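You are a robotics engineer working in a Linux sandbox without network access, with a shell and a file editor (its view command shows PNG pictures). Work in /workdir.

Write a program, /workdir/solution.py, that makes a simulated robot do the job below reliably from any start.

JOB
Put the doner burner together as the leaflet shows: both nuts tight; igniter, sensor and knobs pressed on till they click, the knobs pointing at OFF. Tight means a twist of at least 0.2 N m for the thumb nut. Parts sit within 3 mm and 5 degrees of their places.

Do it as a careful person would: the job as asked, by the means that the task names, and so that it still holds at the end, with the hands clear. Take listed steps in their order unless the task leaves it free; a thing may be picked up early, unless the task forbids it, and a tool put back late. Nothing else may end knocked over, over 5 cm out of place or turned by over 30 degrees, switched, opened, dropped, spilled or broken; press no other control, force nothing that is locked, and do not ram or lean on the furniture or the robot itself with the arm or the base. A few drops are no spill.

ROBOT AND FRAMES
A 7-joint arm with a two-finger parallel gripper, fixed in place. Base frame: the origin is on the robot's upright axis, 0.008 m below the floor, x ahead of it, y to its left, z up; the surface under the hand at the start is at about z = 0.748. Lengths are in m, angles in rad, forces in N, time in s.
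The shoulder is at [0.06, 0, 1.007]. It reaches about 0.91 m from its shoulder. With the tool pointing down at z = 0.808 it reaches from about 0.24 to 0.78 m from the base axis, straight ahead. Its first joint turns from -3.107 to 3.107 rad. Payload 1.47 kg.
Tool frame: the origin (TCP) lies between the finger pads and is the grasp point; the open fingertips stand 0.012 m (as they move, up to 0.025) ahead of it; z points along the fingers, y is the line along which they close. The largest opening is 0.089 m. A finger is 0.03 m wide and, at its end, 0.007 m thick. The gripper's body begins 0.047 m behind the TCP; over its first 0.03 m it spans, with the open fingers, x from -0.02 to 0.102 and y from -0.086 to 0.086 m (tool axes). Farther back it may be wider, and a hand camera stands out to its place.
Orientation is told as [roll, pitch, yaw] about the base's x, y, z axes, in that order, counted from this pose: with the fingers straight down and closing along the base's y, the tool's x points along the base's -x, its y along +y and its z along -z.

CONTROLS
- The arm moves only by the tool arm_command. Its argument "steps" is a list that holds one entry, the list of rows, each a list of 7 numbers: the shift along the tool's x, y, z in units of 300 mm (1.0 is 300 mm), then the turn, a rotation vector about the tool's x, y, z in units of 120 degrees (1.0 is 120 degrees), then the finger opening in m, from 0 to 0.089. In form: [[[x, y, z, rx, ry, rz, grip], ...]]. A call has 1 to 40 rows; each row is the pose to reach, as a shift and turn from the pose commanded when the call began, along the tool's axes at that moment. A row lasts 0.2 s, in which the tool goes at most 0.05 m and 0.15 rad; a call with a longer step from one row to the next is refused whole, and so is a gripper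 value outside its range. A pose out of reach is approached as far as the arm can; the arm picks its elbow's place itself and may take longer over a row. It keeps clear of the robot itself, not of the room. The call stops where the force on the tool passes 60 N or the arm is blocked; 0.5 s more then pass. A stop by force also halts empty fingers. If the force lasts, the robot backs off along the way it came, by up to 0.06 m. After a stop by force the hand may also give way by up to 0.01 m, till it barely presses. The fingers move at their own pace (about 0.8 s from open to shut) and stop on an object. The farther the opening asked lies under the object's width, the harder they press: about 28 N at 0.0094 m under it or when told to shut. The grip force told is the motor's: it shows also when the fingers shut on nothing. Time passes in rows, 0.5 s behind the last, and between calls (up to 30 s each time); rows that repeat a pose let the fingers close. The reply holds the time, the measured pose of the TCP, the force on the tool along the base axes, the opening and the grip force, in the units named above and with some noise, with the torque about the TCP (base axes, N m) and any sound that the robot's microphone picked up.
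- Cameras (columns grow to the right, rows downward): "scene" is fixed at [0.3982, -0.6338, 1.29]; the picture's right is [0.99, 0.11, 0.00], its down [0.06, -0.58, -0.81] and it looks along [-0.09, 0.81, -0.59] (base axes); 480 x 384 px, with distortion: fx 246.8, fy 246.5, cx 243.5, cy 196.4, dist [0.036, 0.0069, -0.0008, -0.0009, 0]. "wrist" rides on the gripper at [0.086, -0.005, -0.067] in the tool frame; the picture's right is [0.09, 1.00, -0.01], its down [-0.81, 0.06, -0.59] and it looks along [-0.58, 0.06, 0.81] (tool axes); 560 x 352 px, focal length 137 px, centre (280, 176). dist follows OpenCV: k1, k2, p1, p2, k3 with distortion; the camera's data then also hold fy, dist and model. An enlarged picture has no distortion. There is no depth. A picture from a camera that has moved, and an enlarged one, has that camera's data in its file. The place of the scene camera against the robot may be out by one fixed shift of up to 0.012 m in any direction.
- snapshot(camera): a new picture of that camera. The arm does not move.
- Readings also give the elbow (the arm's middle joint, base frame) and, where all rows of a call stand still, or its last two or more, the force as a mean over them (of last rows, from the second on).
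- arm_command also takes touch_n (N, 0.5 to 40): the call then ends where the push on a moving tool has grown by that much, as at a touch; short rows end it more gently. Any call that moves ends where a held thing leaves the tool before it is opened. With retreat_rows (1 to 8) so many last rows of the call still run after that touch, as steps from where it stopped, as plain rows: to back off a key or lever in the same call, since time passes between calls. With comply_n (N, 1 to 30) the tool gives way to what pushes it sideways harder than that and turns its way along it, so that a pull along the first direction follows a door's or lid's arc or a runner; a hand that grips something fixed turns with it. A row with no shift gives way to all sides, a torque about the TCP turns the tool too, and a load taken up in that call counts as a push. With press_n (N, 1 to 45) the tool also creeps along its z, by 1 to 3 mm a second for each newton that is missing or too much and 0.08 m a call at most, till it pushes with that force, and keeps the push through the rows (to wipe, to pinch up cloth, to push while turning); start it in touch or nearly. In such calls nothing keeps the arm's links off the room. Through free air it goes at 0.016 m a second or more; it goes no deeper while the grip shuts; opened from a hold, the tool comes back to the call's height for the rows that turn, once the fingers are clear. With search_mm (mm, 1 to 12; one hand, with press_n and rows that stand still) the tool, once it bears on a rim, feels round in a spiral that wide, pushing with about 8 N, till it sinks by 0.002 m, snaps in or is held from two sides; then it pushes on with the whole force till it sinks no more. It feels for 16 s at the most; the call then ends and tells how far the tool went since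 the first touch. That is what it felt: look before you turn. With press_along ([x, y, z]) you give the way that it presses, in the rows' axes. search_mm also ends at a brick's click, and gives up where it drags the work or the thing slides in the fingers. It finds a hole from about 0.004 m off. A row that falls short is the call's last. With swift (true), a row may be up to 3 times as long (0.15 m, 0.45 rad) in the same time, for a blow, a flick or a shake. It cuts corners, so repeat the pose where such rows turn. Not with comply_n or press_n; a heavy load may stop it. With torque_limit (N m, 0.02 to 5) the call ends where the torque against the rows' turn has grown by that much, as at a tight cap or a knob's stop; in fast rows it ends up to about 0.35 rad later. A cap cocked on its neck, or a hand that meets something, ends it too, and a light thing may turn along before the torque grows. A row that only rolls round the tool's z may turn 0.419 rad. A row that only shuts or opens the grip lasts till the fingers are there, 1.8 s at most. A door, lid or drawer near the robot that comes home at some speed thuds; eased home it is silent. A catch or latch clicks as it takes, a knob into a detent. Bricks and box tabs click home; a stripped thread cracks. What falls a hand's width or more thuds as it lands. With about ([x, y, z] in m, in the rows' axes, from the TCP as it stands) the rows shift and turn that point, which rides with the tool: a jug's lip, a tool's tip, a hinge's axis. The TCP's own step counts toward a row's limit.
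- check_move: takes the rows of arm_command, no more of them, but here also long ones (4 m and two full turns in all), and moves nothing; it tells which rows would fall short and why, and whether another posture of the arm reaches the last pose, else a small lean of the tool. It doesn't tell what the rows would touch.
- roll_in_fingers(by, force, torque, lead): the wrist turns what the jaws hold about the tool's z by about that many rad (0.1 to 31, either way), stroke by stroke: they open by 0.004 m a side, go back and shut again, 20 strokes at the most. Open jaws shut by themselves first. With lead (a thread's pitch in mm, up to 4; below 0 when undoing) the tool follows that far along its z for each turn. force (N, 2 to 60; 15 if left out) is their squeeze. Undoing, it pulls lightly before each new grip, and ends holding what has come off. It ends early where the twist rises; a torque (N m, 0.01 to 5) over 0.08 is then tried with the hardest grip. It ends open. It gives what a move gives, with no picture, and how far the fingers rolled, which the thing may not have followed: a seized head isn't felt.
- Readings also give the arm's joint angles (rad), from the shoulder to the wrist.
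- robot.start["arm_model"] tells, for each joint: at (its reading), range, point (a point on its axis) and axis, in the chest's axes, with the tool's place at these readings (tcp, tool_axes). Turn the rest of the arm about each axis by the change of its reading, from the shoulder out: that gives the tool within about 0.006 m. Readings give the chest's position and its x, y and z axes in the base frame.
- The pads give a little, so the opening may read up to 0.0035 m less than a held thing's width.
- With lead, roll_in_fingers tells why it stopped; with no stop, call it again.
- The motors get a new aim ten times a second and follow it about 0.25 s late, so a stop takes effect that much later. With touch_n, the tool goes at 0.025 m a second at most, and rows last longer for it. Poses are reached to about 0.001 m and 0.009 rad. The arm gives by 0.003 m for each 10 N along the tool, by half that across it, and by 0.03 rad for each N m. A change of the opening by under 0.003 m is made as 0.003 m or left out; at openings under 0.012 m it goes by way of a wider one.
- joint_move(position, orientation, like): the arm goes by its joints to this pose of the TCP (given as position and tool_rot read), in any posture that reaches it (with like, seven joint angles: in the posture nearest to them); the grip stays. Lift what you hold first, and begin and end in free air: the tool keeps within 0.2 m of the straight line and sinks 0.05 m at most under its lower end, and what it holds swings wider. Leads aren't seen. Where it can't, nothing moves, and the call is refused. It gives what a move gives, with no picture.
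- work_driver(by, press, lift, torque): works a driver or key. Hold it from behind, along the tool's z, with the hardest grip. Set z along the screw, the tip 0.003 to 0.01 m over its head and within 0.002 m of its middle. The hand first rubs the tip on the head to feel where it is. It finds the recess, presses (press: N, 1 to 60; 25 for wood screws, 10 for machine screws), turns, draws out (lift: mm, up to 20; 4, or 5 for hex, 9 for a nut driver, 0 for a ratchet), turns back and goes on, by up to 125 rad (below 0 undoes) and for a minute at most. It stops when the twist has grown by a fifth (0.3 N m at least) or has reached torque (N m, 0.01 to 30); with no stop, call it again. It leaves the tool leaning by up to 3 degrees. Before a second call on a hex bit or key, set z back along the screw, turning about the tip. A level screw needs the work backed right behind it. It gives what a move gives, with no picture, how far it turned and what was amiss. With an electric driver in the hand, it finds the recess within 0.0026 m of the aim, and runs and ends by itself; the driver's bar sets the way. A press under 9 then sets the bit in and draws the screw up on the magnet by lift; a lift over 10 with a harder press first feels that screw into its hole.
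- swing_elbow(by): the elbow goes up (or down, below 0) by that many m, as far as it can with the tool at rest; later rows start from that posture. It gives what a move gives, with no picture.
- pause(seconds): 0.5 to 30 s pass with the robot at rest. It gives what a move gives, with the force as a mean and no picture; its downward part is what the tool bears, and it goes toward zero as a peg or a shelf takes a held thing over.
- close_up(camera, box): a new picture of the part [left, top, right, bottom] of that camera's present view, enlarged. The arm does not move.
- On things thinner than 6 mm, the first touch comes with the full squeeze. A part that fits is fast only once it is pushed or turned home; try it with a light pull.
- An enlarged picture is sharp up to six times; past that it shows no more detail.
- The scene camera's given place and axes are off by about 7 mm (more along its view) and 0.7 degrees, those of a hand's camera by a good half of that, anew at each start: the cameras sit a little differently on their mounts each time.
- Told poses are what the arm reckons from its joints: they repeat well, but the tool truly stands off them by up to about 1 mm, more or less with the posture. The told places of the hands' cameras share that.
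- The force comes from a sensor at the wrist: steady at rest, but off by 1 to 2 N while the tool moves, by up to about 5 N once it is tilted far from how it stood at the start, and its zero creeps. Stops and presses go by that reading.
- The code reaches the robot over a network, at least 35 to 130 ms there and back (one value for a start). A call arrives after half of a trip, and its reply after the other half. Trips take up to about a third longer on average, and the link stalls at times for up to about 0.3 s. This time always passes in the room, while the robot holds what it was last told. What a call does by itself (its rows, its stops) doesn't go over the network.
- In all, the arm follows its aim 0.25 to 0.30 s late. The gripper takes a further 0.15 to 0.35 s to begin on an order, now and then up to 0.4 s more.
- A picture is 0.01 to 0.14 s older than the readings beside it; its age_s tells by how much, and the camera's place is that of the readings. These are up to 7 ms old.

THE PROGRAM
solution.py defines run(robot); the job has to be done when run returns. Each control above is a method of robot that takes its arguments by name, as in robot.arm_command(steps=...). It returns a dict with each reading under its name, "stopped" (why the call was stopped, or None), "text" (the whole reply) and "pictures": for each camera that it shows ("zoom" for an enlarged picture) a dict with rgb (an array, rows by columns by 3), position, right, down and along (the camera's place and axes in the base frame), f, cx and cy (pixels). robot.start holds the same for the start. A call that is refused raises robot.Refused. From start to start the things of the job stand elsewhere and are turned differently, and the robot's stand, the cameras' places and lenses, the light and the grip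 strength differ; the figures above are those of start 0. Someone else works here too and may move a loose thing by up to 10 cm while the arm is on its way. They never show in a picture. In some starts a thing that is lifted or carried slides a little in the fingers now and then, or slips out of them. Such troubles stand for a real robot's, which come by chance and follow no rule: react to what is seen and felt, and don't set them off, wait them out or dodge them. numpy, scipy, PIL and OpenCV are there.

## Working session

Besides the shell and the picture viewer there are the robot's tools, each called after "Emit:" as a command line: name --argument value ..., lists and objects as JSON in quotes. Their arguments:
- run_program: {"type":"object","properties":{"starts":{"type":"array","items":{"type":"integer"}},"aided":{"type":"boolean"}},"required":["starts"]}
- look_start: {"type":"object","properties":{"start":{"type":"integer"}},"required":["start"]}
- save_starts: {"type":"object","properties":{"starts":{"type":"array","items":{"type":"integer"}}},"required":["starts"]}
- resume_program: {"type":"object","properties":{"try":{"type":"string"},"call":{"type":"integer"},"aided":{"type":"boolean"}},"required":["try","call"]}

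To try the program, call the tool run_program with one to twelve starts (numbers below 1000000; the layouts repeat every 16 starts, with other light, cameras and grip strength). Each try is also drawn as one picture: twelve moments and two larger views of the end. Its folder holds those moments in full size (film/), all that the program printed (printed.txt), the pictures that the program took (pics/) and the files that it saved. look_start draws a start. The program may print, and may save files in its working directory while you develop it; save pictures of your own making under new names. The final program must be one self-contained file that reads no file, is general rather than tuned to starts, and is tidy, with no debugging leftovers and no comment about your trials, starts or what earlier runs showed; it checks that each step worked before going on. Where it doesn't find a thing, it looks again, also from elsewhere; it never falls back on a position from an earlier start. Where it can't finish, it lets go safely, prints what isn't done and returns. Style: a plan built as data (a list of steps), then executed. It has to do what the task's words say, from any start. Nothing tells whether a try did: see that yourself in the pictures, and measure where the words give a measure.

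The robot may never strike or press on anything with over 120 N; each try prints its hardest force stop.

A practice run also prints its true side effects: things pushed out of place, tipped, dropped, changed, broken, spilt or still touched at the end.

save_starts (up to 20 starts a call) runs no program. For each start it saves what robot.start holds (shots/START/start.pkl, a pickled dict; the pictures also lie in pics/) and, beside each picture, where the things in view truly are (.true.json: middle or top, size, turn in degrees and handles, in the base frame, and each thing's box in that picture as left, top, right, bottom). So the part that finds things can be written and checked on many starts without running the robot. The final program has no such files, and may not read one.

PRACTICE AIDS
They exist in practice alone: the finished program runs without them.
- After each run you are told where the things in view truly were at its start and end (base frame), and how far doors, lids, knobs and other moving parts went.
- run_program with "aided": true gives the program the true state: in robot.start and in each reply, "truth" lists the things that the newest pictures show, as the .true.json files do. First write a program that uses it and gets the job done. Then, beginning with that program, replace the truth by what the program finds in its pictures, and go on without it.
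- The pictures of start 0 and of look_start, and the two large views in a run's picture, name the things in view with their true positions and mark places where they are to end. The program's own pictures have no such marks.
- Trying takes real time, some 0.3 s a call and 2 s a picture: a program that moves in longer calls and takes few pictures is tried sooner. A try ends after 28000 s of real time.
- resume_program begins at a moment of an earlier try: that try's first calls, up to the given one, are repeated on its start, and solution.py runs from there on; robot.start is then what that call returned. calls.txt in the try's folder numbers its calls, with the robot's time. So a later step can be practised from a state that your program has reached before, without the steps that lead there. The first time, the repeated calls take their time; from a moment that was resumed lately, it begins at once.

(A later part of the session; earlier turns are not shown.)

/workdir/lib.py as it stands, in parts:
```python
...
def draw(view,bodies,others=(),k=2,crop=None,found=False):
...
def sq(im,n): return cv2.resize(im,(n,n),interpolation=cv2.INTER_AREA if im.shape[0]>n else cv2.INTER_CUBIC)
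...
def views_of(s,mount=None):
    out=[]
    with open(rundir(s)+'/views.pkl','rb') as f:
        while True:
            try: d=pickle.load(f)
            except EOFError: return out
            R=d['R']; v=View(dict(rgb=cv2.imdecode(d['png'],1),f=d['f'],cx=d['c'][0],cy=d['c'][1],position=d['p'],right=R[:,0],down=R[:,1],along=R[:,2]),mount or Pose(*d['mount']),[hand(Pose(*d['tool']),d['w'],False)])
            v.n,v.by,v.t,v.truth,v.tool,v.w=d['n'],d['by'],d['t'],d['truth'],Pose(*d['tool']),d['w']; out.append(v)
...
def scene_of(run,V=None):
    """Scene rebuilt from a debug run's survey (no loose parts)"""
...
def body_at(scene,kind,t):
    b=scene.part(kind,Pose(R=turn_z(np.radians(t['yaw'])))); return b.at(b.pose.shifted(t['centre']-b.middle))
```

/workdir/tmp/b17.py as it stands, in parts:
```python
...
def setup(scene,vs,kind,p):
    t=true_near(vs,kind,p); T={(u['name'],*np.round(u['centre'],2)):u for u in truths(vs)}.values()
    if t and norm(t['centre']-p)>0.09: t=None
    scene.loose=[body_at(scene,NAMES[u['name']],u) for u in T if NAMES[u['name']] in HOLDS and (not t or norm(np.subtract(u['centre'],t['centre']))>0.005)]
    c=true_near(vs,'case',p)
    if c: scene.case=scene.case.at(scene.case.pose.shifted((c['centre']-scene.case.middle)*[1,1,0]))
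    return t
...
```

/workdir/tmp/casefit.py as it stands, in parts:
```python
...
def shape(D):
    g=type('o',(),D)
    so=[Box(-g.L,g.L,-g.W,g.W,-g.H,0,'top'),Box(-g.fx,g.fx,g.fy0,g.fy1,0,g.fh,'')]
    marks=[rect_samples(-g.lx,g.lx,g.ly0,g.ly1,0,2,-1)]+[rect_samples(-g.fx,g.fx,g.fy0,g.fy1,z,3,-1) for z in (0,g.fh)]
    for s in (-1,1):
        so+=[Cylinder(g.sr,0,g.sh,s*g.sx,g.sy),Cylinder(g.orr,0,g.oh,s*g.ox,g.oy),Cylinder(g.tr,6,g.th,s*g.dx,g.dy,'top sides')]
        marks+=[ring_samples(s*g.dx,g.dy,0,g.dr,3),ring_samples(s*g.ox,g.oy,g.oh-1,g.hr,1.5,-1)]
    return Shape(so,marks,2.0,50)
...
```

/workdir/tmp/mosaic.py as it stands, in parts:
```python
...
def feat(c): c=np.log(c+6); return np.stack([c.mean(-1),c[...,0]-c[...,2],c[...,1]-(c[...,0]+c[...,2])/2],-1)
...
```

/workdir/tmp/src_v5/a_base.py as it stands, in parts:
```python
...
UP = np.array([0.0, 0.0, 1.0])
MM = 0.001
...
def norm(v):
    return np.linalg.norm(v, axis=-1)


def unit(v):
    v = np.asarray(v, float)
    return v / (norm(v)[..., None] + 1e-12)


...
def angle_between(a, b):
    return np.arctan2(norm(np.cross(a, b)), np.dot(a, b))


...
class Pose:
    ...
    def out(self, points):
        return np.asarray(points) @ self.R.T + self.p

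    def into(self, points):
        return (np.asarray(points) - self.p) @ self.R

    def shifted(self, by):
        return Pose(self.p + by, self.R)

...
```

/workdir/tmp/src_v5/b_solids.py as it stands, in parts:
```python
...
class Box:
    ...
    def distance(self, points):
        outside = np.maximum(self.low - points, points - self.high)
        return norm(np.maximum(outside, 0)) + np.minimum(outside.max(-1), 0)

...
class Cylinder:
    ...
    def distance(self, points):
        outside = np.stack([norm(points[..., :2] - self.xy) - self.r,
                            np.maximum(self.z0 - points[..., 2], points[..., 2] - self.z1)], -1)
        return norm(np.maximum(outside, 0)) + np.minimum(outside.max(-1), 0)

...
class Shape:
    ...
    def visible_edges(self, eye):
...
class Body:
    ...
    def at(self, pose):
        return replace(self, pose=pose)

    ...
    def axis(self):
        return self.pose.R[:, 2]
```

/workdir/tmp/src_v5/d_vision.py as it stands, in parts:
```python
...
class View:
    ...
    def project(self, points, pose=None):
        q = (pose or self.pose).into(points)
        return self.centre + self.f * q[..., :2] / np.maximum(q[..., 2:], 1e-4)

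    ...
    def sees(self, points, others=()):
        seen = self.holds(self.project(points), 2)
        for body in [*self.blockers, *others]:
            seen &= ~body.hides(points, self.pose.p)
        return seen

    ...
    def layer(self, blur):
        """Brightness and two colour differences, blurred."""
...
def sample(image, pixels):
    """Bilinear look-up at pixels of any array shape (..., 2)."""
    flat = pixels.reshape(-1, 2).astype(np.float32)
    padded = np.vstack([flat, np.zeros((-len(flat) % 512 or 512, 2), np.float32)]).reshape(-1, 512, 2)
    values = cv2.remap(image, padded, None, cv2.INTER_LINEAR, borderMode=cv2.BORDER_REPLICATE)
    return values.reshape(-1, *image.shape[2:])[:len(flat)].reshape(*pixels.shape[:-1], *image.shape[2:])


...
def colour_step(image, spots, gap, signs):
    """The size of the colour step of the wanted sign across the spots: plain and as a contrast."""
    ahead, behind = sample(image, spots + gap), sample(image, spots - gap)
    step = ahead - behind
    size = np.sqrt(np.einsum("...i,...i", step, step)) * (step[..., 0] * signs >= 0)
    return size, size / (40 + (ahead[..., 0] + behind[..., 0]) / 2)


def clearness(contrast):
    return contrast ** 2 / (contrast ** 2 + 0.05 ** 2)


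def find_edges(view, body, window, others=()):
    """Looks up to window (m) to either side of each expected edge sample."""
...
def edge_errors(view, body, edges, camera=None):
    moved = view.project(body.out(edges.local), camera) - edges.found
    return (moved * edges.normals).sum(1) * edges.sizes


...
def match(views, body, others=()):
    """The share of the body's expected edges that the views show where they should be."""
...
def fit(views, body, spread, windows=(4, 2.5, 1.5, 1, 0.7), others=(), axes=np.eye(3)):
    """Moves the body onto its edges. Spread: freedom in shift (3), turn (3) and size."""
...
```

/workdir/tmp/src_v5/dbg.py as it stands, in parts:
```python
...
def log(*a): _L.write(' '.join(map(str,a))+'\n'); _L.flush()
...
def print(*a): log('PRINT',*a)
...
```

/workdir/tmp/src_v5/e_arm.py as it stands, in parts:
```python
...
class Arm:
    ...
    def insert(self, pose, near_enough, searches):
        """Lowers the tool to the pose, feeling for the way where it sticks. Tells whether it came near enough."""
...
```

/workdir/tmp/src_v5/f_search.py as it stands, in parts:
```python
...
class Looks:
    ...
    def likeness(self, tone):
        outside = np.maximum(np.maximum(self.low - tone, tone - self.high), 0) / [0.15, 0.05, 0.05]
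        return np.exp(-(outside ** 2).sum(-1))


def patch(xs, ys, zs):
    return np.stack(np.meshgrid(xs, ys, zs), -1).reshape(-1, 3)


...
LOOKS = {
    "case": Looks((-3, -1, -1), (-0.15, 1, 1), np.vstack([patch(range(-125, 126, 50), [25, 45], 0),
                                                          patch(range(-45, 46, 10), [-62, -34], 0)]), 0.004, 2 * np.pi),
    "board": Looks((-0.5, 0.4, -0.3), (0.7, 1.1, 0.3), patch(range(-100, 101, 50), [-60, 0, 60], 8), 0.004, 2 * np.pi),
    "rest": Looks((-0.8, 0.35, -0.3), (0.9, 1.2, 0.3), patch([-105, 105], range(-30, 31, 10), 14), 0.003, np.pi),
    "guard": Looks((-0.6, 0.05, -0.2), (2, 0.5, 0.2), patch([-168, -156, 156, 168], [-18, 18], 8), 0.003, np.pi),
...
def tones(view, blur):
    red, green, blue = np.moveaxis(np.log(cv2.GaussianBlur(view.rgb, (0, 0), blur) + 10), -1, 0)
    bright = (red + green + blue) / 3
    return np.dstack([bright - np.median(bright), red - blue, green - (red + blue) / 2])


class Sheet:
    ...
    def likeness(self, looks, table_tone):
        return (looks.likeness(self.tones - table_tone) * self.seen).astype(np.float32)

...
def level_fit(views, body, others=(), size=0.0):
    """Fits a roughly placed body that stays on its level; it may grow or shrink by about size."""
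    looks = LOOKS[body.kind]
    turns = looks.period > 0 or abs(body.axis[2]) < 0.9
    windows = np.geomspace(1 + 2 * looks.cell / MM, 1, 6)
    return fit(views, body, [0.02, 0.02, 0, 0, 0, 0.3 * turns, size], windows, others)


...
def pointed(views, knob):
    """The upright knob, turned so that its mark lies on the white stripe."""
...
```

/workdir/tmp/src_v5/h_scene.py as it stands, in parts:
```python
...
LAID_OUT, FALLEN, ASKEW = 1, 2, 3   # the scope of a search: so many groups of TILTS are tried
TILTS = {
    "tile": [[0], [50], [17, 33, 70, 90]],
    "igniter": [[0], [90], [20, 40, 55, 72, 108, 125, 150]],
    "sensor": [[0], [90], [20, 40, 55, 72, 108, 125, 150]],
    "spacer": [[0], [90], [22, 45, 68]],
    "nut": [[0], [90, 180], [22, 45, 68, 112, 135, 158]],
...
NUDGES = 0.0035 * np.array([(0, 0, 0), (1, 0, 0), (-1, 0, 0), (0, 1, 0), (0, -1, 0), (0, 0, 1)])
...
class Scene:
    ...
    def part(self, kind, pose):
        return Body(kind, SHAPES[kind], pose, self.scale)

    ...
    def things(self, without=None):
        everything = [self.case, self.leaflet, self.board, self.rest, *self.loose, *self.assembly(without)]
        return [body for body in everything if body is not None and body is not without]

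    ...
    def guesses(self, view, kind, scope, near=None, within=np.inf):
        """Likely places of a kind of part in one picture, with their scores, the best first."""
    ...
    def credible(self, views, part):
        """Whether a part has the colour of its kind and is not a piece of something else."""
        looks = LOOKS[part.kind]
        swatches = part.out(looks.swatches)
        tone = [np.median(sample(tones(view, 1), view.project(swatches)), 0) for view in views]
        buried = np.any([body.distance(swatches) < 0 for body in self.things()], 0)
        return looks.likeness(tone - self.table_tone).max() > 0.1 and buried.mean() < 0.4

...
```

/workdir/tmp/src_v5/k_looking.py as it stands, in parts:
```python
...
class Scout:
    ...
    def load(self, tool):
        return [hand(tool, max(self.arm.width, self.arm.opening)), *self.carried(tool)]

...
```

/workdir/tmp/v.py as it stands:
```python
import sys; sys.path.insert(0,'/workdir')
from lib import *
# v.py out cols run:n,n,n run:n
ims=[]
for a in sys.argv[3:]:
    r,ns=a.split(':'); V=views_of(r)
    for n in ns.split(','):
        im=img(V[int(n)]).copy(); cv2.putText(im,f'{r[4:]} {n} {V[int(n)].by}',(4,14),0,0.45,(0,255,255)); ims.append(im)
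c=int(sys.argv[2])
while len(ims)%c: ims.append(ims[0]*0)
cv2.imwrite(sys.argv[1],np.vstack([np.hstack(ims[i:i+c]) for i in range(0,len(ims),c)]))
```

```bash
cd /workdir && ./ctx 025_start66 "row 1 steps" 6 3 1 260; echo; ./ctx 025_start67 "sensor did not click" 34 0 1 170 | cut -c1-170
```

```text
 t472.3 go<settle [ 0.5302 -0.4585 0.8376] y2.36 l0.00 q3 -0.35 q7 -0.13 F [-0.3 -0.8 -0.3] T [ 0.12 -0.03 0.02] w26.9 0
 t473.2 go<settle [ 0.53 -0.4595 0.836 ] y2.36 l0.00 q3 -0.35 q7 -0.14 F [-0.4 -0.9 -0.3] T [ 0.14 -0.04 0.02] w26.9 0
 t475.8 lower<pick [ 0.5294 -0.46 0.7906] y2.35 l0.00 q3 -0.37 q7 -0.15 F [-0.4 -0.9 -0.3] T [ 0.12 -0.05 0.04] w26.9 0
 t477.2 grip<pick [ 0.5293 -0.4599 0.7902] y2.35 l0.00 q3 -0.37 q7 -0.15 F [-0.3 -0.8 -0.2] T [ 0.11 -0.05 0.04] w12.8 27
 t478.5 go<pick [ 0.53 -0.4603 0.8102] y2.35 l0.00 q3 -0.38 q7 -0.15 F [-0.6 -0.7 -0.6] T [ 0.11 -0.09 0.02] w12.8 26
 t481.2 _put_in<do [ 0.585 -0.2958 0.8939] y2.65 l0.01 q3 -0.32 q7 -0.13 F [-0.2 -0.7 -0.3] T [ 0.11 -0.02 0.03] w1.9 0 stopped in row 10: the held thing left the tool
PRINT sensor: row 1 steps farther than a row can; nothing moved
 t482.4 rise<free_hand [ 0.5848 -0.296 0.8938] y2.65 l0.01 q3 -0.32 q7 -0.13 F [-0.3 -0.8 -0.2] T [ 0.13 -0.05 0.02] w8.0 0
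STEP sensor cpu75
 t484.2 go<fly_over [ 0.5822 -0.2969 0.8758] y1.83 l0.01 q3 -0.46 q7 0.63 F [-0.4 -0.9 -0.2] T [ 0.13 -0.05 0.01] w8.0 0

 t667.0 grip<let_go [ 0.6693 -0.1126 0.8332] y1.65 l0.86 q3 -0.02 q7 0.89 F [-0.9 -0.1 0.8] T [ 0.01 -0.06 -0.06] w18.7 0
 t668.8 let_go<put_in [ 0.669 -0.1123 0.9034] y1.65 l0.86 q3 -0.01 q7 0.97 F [-1.2 -0.2 0.3] T [ 0.06 -0.09 -0.1 ] w18.7 0
 t671.8 go<fly_over [ 0.6641 -0.0865 0.9211] y2.20 l0.00 q3 -0.20 q7 0.74 F [-0.5 -1.1 0.2] T [ 0.19 -0.07 0.01] w18.7 0
 t675.0 go<fly_over [ 0.6658 -0.093 0.9205] y-2.48 l0.00 q3 0.07 q7 -0.79 F [-0.5 -0.8 0.4] T [ 0.14 -0.06 0.01] w18.7 0
 match sight_case v[124] 0.78 case[ 0.6734 -0.0316 0.793 ] yaw-85 tilt0 TRUE d[-0.4 1.6 1. ] yaw-86 tilt0
 RECOG check v[122, 123] sensor[ 0.6673 -0.0895 0.8203] yaw-175 tilt0 -> sensor[ 0.6667 -0.0889 0.8203] yaw-175 tilt4 0.81 TRUE d[ 0.3 -0.1 -0.3] yaw24 tilt176
 CHECKED sensor 3.6
 t677.9 go<fly_over [ 0.6676 -0.0895 0.8877] y2.96 l0.00 q3 -0.07 q7 0.01 F [-0.3 -1. 0.1] T [ 0.17 -0.04 0.01] w15.5 0
 match sight_case v[125] 0.78 case[ 0.6733 -0.0318 0.793 ] yaw-85 tilt0 TRUE d[-0.3 1.8 1. ] yaw-86 tilt0
 t678.9 go<settle [ 0.6679 -0.0895 0.8804] y2.96 l0.00 q3 -0.07 q7 0.01 F [-0.3 -1. 0.3] T [ 0.17 -0.04 0.01] w15.5 0
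 t680.8 lower<reach_in [ 0.6671 -0.0894 0.8598] y2.96 l0.00 q3 -0.07 q7 0.01 F [-0.6 -1. 0.1] T [ 0.17 -0.09 0.01] w15.5 0
 t682.4 grip<click [ 0.6671 -0.0894 0.86 ] y2.96 l0.00 q3 -0.07 q7 0.01 F [-0.6 -1.2 0.3] T [ 0.17 -0.07 0.02] w6.1 27
 t683.3 push_till_snap<click [ 0.6671 -0.0894 0.86 ] y2.96 l0.00 q3 -0.07 q7 0.01 F [-1.4 -1.2 2.3] T [ 0.17 -0.06 0.01] w6.1 27
 t684.1 push_till_snap<click [ 0.6671 -0.0894 0.86 ] y2.96 l0.00 q3 -0.07 q7 0.01 F [-2.7 -0.9 5.4] T [0.18 0.01 0.02] w6.1 27
 t685.0 push_till_snap<click [ 0.667 -0.0894 0.86 ] y2.96 l0.00 q3 -0.07 q7 0.01 F [-2.5 -0.7 7.4] T [ 0.19 -0.01 0.02] w6.1 27
 t685.9 push_till_snap<click [ 0.667 -0.0894 0.86 ] y2.96 l0.00 q3 -0.07 q7 0.01 F [-3.8 -0.5 10.2] T [0.19 0.07 0.02] w6.1 27
 t686.7 push_till_snap<click [ 0.6669 -0.0893 0.86 ] y2.96 l0.01 q3 -0.07 q7 0.01 F [-0.9 -1.2 11.4] T [ 0.16 -0.04 0.01] w6.1 27
 t687.6 push_till_snap<click [ 0.6669 -0.0893 0.86 ] y2.96 l0.01 q3 -0.07 q7 0.01 F [-1.7 -1.3 13. ] T [ 0.17 -0.03 0.02] w6.1 27
 t688.5 push_till_snap<click [ 0.667 -0.0894 0.86 ] y2.96 l0.00 q3 -0.07 q7 0.01 F [-0.4 -1.6 14.7] T [ 0.18 -0.03 0.01] w6.1 28
 t689.3 push_till_snap<click [ 0.6669 -0.0894 0.86 ] y2.96 l0.01 q3 -0.07 q7 0.01 F [-0.5 -0.9 17.2] T [ 0.17 -0.02 0.01] w6.1 28
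 t690.2 push_till_snap<click [ 0.6672 -0.0895 0.86 ] y2.96 l0.00 q3 -0.07 q7 0.01 F [-0.6 -0.7 20.1] T [0.14 0.02 0.01] w6.1 27
 t691.0 push_till_snap<click [ 0.6671 -0.0895 0.86 ] y2.96 l0.00 q3 -0.07 q7 0.01 F [-1. -0.4 22.6] T [0.14 0.03 0. ] w6.1 28
 t691.9 push_till_snap<click [ 0.6669 -0.0894 0.86 ] y2.96 l0.01 q3 -0.07 q7 0.01 F [ 0.4 -1.5 22.3] T [ 0.15 -0.05 0.01] w6.1 27
 t692.7 push_till_snap<click [ 0.6671 -0.0893 0.8599] y2.96 l0.01 q3 -0.07 q7 0.01 F [-0.4 -0.9 25.6] T [ 0.14 -0.03 0.01] w6.1 27
 t693.6 push_till_snap<click [ 0.6671 -0.0895 0.8598] y2.96 l0.00 q3 -0.07 q7 0.00 F [-2.2 -1. 28.8] T [0.15 0.04 0.01] w6.1 26
 t694.5 push_till_snap<click [ 0.6671 -0.0895 0.8589] y2.96 l0.00 q3 -0.07 q7 0.00 F [-1.4 -0.8 28.9] T [ 0.14 -0.01 0.01] w6.1 28
 t695.3 push_till_snap<click [ 0.6672 -0.0894 0.8582] y2.96 l0.01 q3 -0.07 q7 0.01 F [ 0.3 -1.8 29.2] T [ 0.14 -0.06 0.01] w6.1 27
 t696.2 push_till_snap<click [ 0.667 -0.0896 0.8573] y2.96 l0.01 q3 -0.07 q7 0.00 F [ 1.5 -1.9 30.2] T [ 0.12 -0.1 0.01] w6.1 27
 t697.0 push_till_snap<click [ 0.6671 -0.0896 0.8573] y2.96 l0.00 q3 -0.07 q7 0.01 F [ 0.8 -1.8 32.3] T [ 0.15 -0.1 0.01] w6.1 27
 t697.9 push_till_snap<click [ 0.6672 -0.0895 0.8572] y2.96 l0.00 q3 -0.07 q7 0.01 F [-0.5 -1.5 35.1] T [ 0.14 -0.09 0.01] w6.1 27
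 t698.8 push_till_snap<click [ 0.6672 -0.0895 0.8572] y2.96 l0.00 q3 -0.07 q7 0.01 F [-2. -2.3 38.2] T [0.15 0. 0.03] w6.1 27
 t706.6 push_till_snap<click [ 0.6669 -0.0894 0.8575] y2.97 l0.00 q3 -0.07 q7 0.01 F [-0.3 -0.7 0.1] T [ 0.13 -0.03 0.01] w6.1 27
 t708.1 grip<back_out [ 0.6677 -0.089 0.8588] y2.96 l0.00 q3 -0.07 q7 0.01 F [-0.3 -0.8 -0. ] T [ 0.12 -0.02 0.02] w14.0 0
 t709.4 go<back_out [ 0.6675 -0.0897 0.8889] y2.96 l0.00 q3 -0.07 q7 0.01 F [-0.2 -0.9 -0.2] T [ 0.15 -0.01 0.01] w14.0 0
PRINT sensor: the sensor did not click
```

```bash
cd /workdir && python3 tmp/v.py tmp/o.png 4 025_start64:65,66 025_start65:147,148 025_start67:65,66,187,188,230,231 025_start65:83,84 025_start68:75,76 025_start64:137,138
```

```text
(no output)
```

View /workdir/tmp/o.png

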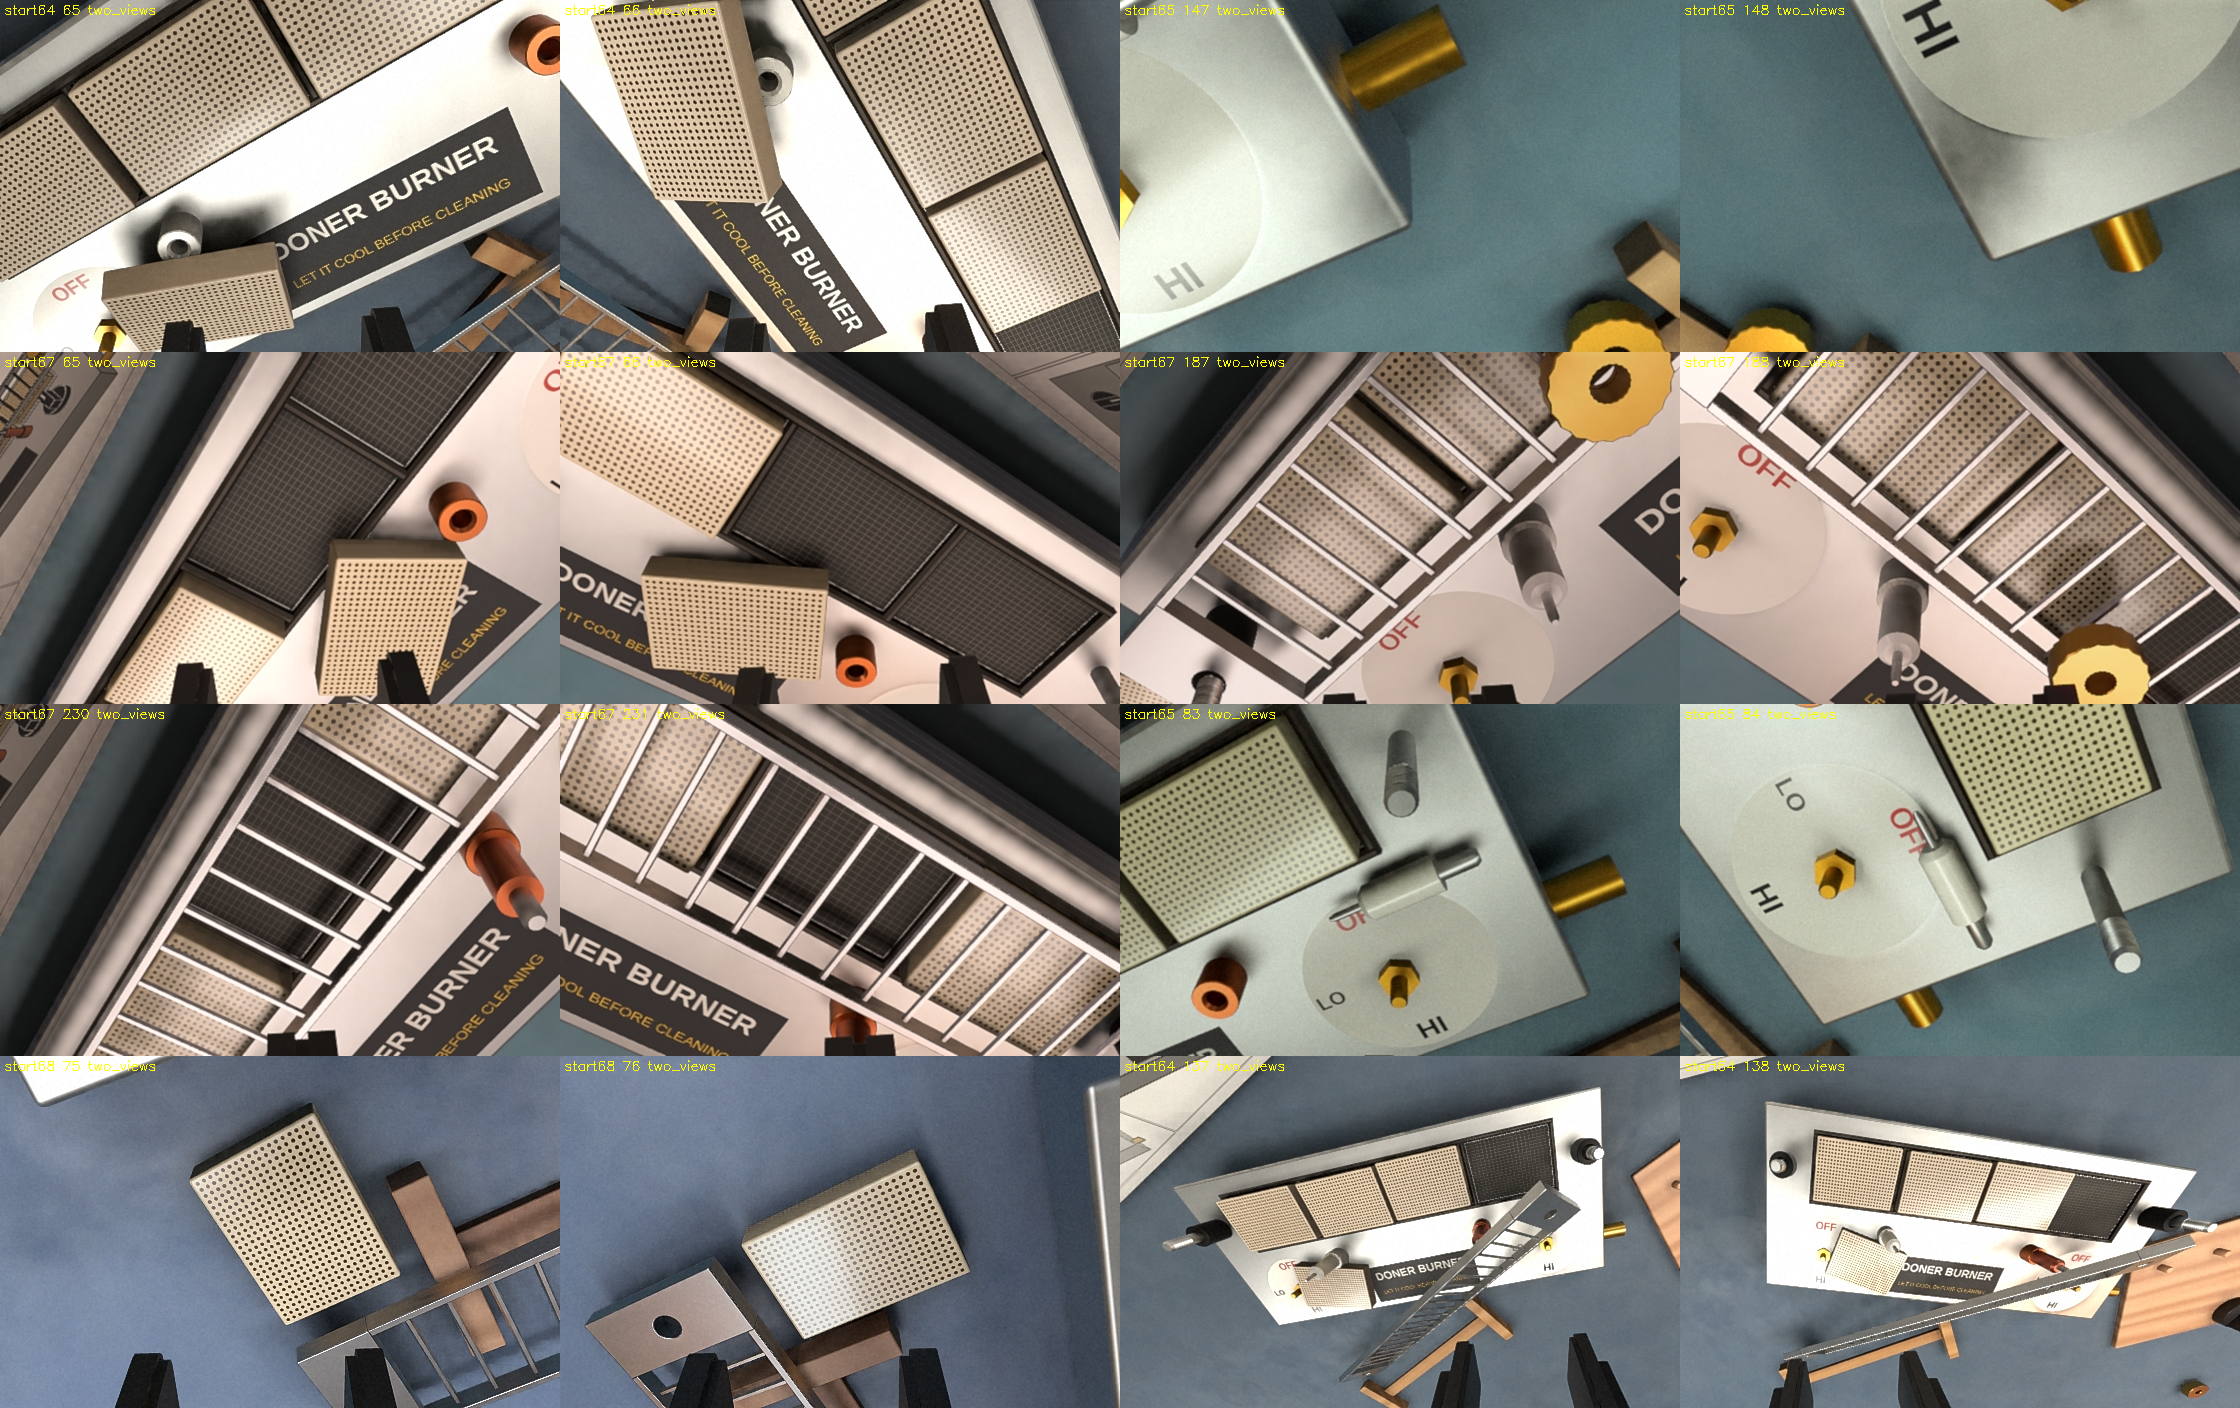

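```bash
cd /workdir
cat > tmp/b19.py <<'EOF'
"""collect hypotheses (true and false) for view pairs -> tmp/hyp_RUN.pkl"""
import sys; sys.path.insert(0,'/workdir/tmp')
from b17 import *
def hyps(scene,views,guess):
    kind=guess.kind; others=[b for b in scene.things() if b is not scene.board]
    freedom=[0.01,0.01,0.01,0.3,0.3,0.2*(LOOKS[kind].period>0),0]
    tipped=lambda b,w=(5,4,3,3,2,2,1.5,1,1):fit(views,b,freedom,w,others,b.pose.R)
    G=[(v,b) for v in views for _,b in scene.guesses(v,kind,ASKEW,guess.middle,0.05+guess.radius)[:8]]
    H=[tipped(b.at(b.pose.shifted(n*unit(v.pose.p-b.middle)))) for v,b in G for n in (-0.005,0.003,0.011)]
    H+=[level_fit(views,guess.at(guess.pose.shifted(s)),others) for s in NUDGES]
    H+=[tipped(H[-6])]
    if kind=='knob': H=[level_fit(views,pointed(views,b),others) if b.axis[2]>0.6 else b for b in H]
    return H
def one(run):
    V=views_of(run); scene=scene_of(run,V); out=[]; rng=np.random.default_rng(1); seen=[]
    for l in open(f'runs/{run}/log.txt'):
        m=re.search(r'RECOG \w+ v\[(\d+), (\d+)\] (\w+)\[(.*?)\] yaw(\S+) tilt\S+ -> (\S+)',l)
        if not m or m[3]=='guard': continue
        vs=[V[int(m[1])],V[int(m[2])]]; kind=m[3]; p=np.array(m[4].split(),float)
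        if any(norm(p-q)<0.004 for q in seen): continue
        seen.append(p)
        for k in [kind]+([rng.choice([x for x in TILTS if x!=kind])] if rng.random()<0.5 else []):
            t=setup(scene,vs,k,p); g=body_at(scene,k,dict(centre=p,yaw=float(m[5])))
            out.append((int(m[1]),int(m[2]),str(k),p,[(b.pose.p,b.pose.R) for b in hyps(scene,vs,g)]))
    pickle.dump(out,open(f'tmp/hyp_{run}.pkl','wb')); return run,len(out)
if __name__=='__main__':
  with Pool(2) as p:
    for o in p.imap(one,[a.split('/')[-1] for a in sys.argv[1:]]): print(o,flush=True)
EOF
time python3 tmp/b19.py runs/025_start*
```

```text
('025_start64', 59)
('025_start65', 55)
Still running in the background as job /tmp/bash_jobs.1000/d70cf7516856 (pid 6800).
```

```bash
cd /workdir && cat > tmp/b20.py <<'EOF'
"""features of the hypotheses -> tmp/feat.pkl"""
import sys; sys.path.insert(0,'/workdir/tmp')
from b17 import *
def feats(scene,views,b,others):
    f={}; H={k:[] for k in ('m','w1','w2','hi','or')}
    for view in views:
        e=find_edges(view,b,0.8*MM,others)
        if len(e.local)==0:
            for k in H: H[k].append(np.zeros(0))
            continue
        tol=np.maximum(0.6*MM,e.sizes); near=np.exp(-(edge_errors(view,b,e)/tol)**2); h=e.weights*near; H['m'].append(h)
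        px=np.median(e.sizes)
        for k,s,g in (('w1',1.0,1.3),('w2',1.4,2.0)):
            im,_=view.layer(s*MM/px); H[k].append(h*clearness(colour_step(im,e.found,e.normals*g*MM/px,e.signs)[1]))
        im,bl=view.layer(0.7); gap=(0.5+0.8*bl)*e.normals; c=colour_step(im,e.found,gap,e.signs)[1]
        H['hi'].append((e.weights>0)*near*clearness(c/2))
        t=gap[:,::-1]*[1,-1]; ct=colour_step(im,e.found,t,0)[1]
        H['or'].append(h*np.exp(-(ct/(c+1e-6)/0.35)**2))
    for k,h in H.items(): f[k]=np.concatenate(h).sum()/(sum(map(len,h))+5)
    f['mn']=min(h.sum()/(len(h)+3) for h in H['m'])
    f['vis']=sum(map(len,H['m']))/sum(len(b.shape.visible_edges(b.into(v.pose.p))) for v in views)
    looks=LOOKS[b.kind]; sh=[]; T=[]
    for v in views:
        if not hasattr(v,'tn'): v.tn=tones(v,3)
        P=b.middle+(b.cloud-b.middle)*0.85 if b.kind not in('igniter','sensor') else b.out(patch([-3,0,3],[-3,0,3],range(15,34,3)))
        P=P[v.sees(P,others)]
        if len(P): t=sample(v.tn,v.project(P))-scene.table_tone; sh.append(looks.likeness(t)); T.append(t)
    f['col']=np.concatenate(sh).mean() if sh else 0
    f['tone']=np.median(np.vstack(T),0) if T else np.zeros(3)
    f['cred']=scene.credible(views,b)
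    f['pen']=-1000*min([min(o.distance(b.cloud).min(),b.distance(o.cloud).min()) for o in scene.things() if o.kind!='leaflet' and norm(o.middle-b.middle)<o.radius+b.radius]+[b.bottom-scene.table_z])
    return f
def one(run):
    V=views_of(run); scene=scene_of(run,V); out=[]
    for a,c,k,p,H in pickle.load(open(f'tmp/hyp_{run}.pkl','rb')):
        vs=[V[a],V[c]]; t=setup(scene,vs,k,p); others=[b for b in scene.things() if b is not scene.board]; F=[]
        B=[scene.part(k,Pose(*h)) for h in H]; B=sorted(B,key=lambda b:-match(vs,b,others)); U=[]
        for b in B:
            if not any(norm(b.middle-u.middle)<0.0007 and angle_between(b.axis,u.axis)<0.03 for u in U): U.append(b)
        for b in U[:14]:
            f=feats(scene,vs,b,others); f['tilt']=tl=np.degrees(angle_between(b.axis,UP)); f['pose']=(b.pose.p,b.pose.R)
            f['d']=1000*norm(t['centre']-b.middle) if t else 999
            f['dt']=min(abs(tl-x) for x in ([t['tilt'],180-t['tilt']] if k in('tile','spacer') else [t['tilt']])) if t else 0
            F.append(f)
        out.append(dict(run=run,n=a,kind=k,t=t,off=t and 1000*norm(t['centre']-p),F=F))
        for v in vs: v.layers={}; v.__dict__.pop('tn',0)
    return out
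if __name__=='__main__':
  with Pool(2) as p: R=sum(p.map(one,[a.split('/')[-1] for a in sys.argv[1:]]),[])
  pickle.dump(R,open('tmp/feat.pkl','wb')); print(len(R))
EOF
```

```text
(no output)
```

```bash
cd /workdir && time python3 tmp/b20.py runs/025_start* && cat > tmp/b21.py <<'EOF'
import pickle,numpy as np
np.set_printoptions(precision=2,suppress=True,linewidth=220)
R=pickle.load(open('/workdir/tmp/feat.pkl','rb'))
good=lambda f:f['d']<3 and f['dt']<6
for k in ('tile','igniter','sensor','spacer','nut','knob'):
    T=[max(filter(good,r['F']),key=lambda f:f['m']) for r in R if r['kind']==k and any(map(good,r['F']))]
    N=[[f for f in r['F'] if f['d']>15 and f['pen']<4 and f['cred']] for r in R if r['kind']==k]; N=[n for n in N if n]
    print(k,len(T),len(N),'pen',np.sort([f['pen'] for f in T])[-5:],'vis',np.sort([f['vis'] for f in T])[:4])
    for x in ('m','w1','w2','hi','or','mn','col'):
        t=np.sort([f[x] for f in T]); print('  %3s'%x,t[:5],'%.2f'%np.median(t),'|',np.sort([max(f[x] for f in n) for n in N])[::-1][:7])
EOF
python3 tmp/b21.py
```

```text
348
tile 63 47 pen [3.4  3.56 3.67 3.73 3.85] vis [0.66 0.67 0.67 0.67]
    m [0.77 0.79 0.8  0.82 0.82] 0.89 | [0.77 0.74 0.74 0.74 0.72 0.71 0.71]
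   w1 [0.76 0.76 0.76 0.77 0.78] 0.86 | [0.72 0.64 0.62 0.62 0.59 0.58 0.58]
   w2 [0.76 0.76 0.78 0.78 0.78] 0.87 | [0.73 0.65 0.64 0.64 0.61 0.61 0.6 ]
   hi [0.73 0.73 0.73 0.74 0.74] 0.83 | [0.71 0.69 0.66 0.65 0.62 0.62 0.61]
   or [0.7  0.7  0.73 0.73 0.74] 0.82 | [0.64 0.62 0.59 0.56 0.55 0.55 0.53]
   mn [0.7  0.72 0.74 0.74 0.74] 0.87 | [0.74 0.73 0.67 0.66 0.66 0.66 0.64]
  col [0.97 0.98 0.98 0.99 0.99] 1.00 | [1.   0.99 0.99 0.99 0.98 0.98 0.97]
igniter 13 21 pen [5.15 5.9  6.15 6.38 6.41] vis [0.91 0.92 0.92 0.92]
    m [0.73 0.73 0.75 0.76 0.77] 0.80 | [0.8  0.78 0.69 0.64 0.64 0.64 0.61]
   w1 [0.64 0.65 0.67 0.7  0.71] 0.75 | [0.76 0.75 0.55 0.54 0.49 0.49 0.48]
   w2 [0.63 0.66 0.68 0.68 0.7 ] 0.74 | [0.77 0.76 0.55 0.53 0.5  0.5  0.5 ]
   hi [0.58 0.59 0.61 0.62 0.62] 0.68 | [0.65 0.64 0.6  0.57 0.55 0.55 0.52]
   or [0.52 0.52 0.53 0.55 0.56] 0.57 | [0.71 0.59 0.39 0.36 0.36 0.35 0.33]
   mn [0.68 0.7  0.7  0.73 0.75] 0.77 | [0.65 0.64 0.62 0.62 0.6  0.56 0.55]
  col [0.99 1.   1.   1.   1.  ] 1.00 | [1. 1. 1. 1. 1. 1. 1.]
sensor 19 30 pen [1.07 5.27 5.57 6.   6.07] vis [0.49 0.53 0.78 0.82]
    m [0.62 0.74 0.74 0.75 0.81] 0.84 | [0.78 0.66 0.59 0.56 0.56 0.56 0.54]
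   w1 [0.59 0.71 0.72 0.73 0.77] 0.82 | [0.78 0.64 0.57 0.55 0.52 0.51 0.51]
   w2 [0.6  0.69 0.72 0.73 0.77] 0.82 | [0.78 0.64 0.57 0.56 0.51 0.51 0.51]
   hi [0.55 0.65 0.65 0.67 0.73] 0.77 | [0.72 0.57 0.51 0.51 0.48 0.48 0.47]
   or [0.27 0.46 0.47 0.49 0.55] 0.64 | [0.44 0.41 0.38 0.32 0.28 0.27 0.27]
   mn [0.   0.61 0.72 0.72 0.73] 0.82 | [0.5  0.47 0.46 0.45 0.41 0.4  0.38]
  col [0.62 0.68 0.82 0.83 0.84] 0.93 | [1.   1.   1.   0.99 0.96 0.96 0.89]
spacer 38 26 pen [6.81 6.89 7.28 7.39 7.8 ] vis [0.4  0.49 0.56 0.57]
    m [0.7  0.81 0.82 0.83 0.84] 0.93 | [0.63 0.58 0.56 0.51 0.48 0.46 0.45]
   w1 [0.7  0.74 0.77 0.78 0.8 ] 0.88 | [0.58 0.52 0.51 0.49 0.43 0.42 0.41]
   w2 [0.7  0.74 0.78 0.78 0.79] 0.88 | [0.56 0.52 0.51 0.49 0.42 0.41 0.4 ]
   hi [0.69 0.76 0.77 0.77 0.77] 0.88 | [0.6  0.53 0.51 0.43 0.42 0.41 0.4 ]
   or [0.63 0.65 0.66 0.68 0.69] 0.85 | [0.51 0.5  0.46 0.38 0.37 0.35 0.34]
   mn [0.61 0.75 0.79 0.79 0.8 ] 0.91 | [0.62 0.48 0.45 0.41 0.41 0.39 0.38]
  col [0.61 0.62 0.92 0.95 0.95] 1.00 | [1.   1.   1.   0.99 0.96 0.93 0.93]
nut 37 37 pen [3.46 3.62 3.78 3.96 3.99] vis [0.64 0.65 0.68 0.87]
    m [0.74 0.75 0.75 0.76 0.78] 0.85 | [0.8  0.77 0.73 0.72 0.7  0.69 0.69]
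   w1 [0.68 0.68 0.7  0.75 0.76] 0.84 | [0.74 0.7  0.66 0.65 0.63 0.63 0.62]
   w2 [0.68 0.71 0.71 0.74 0.75] 0.84 | [0.74 0.7  0.67 0.65 0.64 0.62 0.62]
   hi [0.66 0.69 0.7  0.71 0.72] 0.82 | [0.76 0.73 0.69 0.65 0.65 0.65 0.64]
   or [0.48 0.49 0.49 0.5  0.5 ] 0.55 | [0.73 0.58 0.58 0.56 0.56 0.56 0.54]
   mn [0.65 0.71 0.73 0.74 0.75] 0.84 | [0.76 0.64 0.63 0.63 0.62 0.62 0.61]
  col [0.85 0.92 0.94 0.94 0.94] 0.97 | [1. 1. 1. 1. 1. 1. 1.]
knob 45 41 pen [4.16 5.04 5.2  5.27 6.29] vis [0.51 0.69 0.75 0.78]
    m [0.66 0.67 0.68 0.72 0.73] 0.91 | [0.65 0.63 0.62 0.62 0.61 0.59 0.58]
   w1 [0.51 0.52 0.6  0.62 0.66] 0.87 | [0.57 0.51 0.5  0.49 0.48 0.46 0.45]
   w2 [0.43 0.43 0.59 0.63 0.66] 0.87 | [0.54 0.52 0.5  0.49 0.49 0.47 0.46]
   hi [0.59 0.61 0.62 0.63 0.65] 0.86 | [0.58 0.57 0.55 0.53 0.53 0.52 0.51]
   or [0.53 0.54 0.55 0.58 0.58] 0.79 | [0.52 0.47 0.46 0.42 0.41 0.38 0.36]
   mn [0.   0.54 0.62 0.62 0.63] 0.88 | [0.58 0.58 0.58 0.57 0.56 0.55 0.54]
  col [0.71 0.73 0.79 0.81 0.81] 0.94 | [1. 1. 1. 1. 1. 1. 1.]
real	1m35.867s
user	3m5.115s
sys	0m2.523s
```

```bash
cd /workdir && cat > tmp/b22.py <<'EOF'
import sys; sys.path.insert(0,'/workdir/tmp')
from b17 import *
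R=pickle.load(open('/workdir/tmp/feat.pkl','rb')); good=lambda f:f['d']<3 and f['dt']<6
L=[]
if sys.argv[1]=='neg':
  for k,n in (('tile',3),('igniter',3),('sensor',3),('spacer',1),('nut',7),('knob',1)):
    N=[(r,max(n,key=lambda f:f['w1'])) for r in R if r['kind']==k for n in [[f for f in r['F'] if f['d']>15 and f['pen']<4 and f['cred']]] if n]
    L+=sorted(N,key=lambda x:-x[1]['w1'])[:n]
else:
  for r in R:
    if r['t'] and r['off']<50 and r['F']:
        f=max(r['F'],key=lambda f:f['w1'])
        if (not good(f) or f['w1']<0.62) : L.append((r,f))
  print(len(L)); L=L[int(sys.argv[2]):][:18]
ims=[]; C={}
for r,f in L:
    if r['run'] not in C: V=views_of(r['run']); C[r['run']]=V,scene_of(r['run'],V)
    V,sc=C[r['run']]; b=sc.part(r['kind'],Pose(*f['pose']))
    im=np.hstack([sq(draw(v,[b],k=2,crop=2.4*b.radius+0.02),290) for v in V[r['n']:r['n']+2]])
    cv2.putText(im,'%s:%d %s m%.2f w%.2f d%.0f dt%.0f pen%.0f vis%.1f'%(r['run'][-2:],r['n'],r['kind'],f['m'],f['w1'],f['d'],f['dt'],f['pen'],f['vis']),(2,14),0,0.5,(0,255,255),1); ims.append(im)
while len(ims)%3: ims.append(ims[0]*0)
cv2.imwrite('tmp/o.png',np.vstack([np.hstack(ims[i:i+3]) for i in range(0,len(ims),3)]))
EOF
python3 tmp/b22.py neg
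```

```text
(no output)
```

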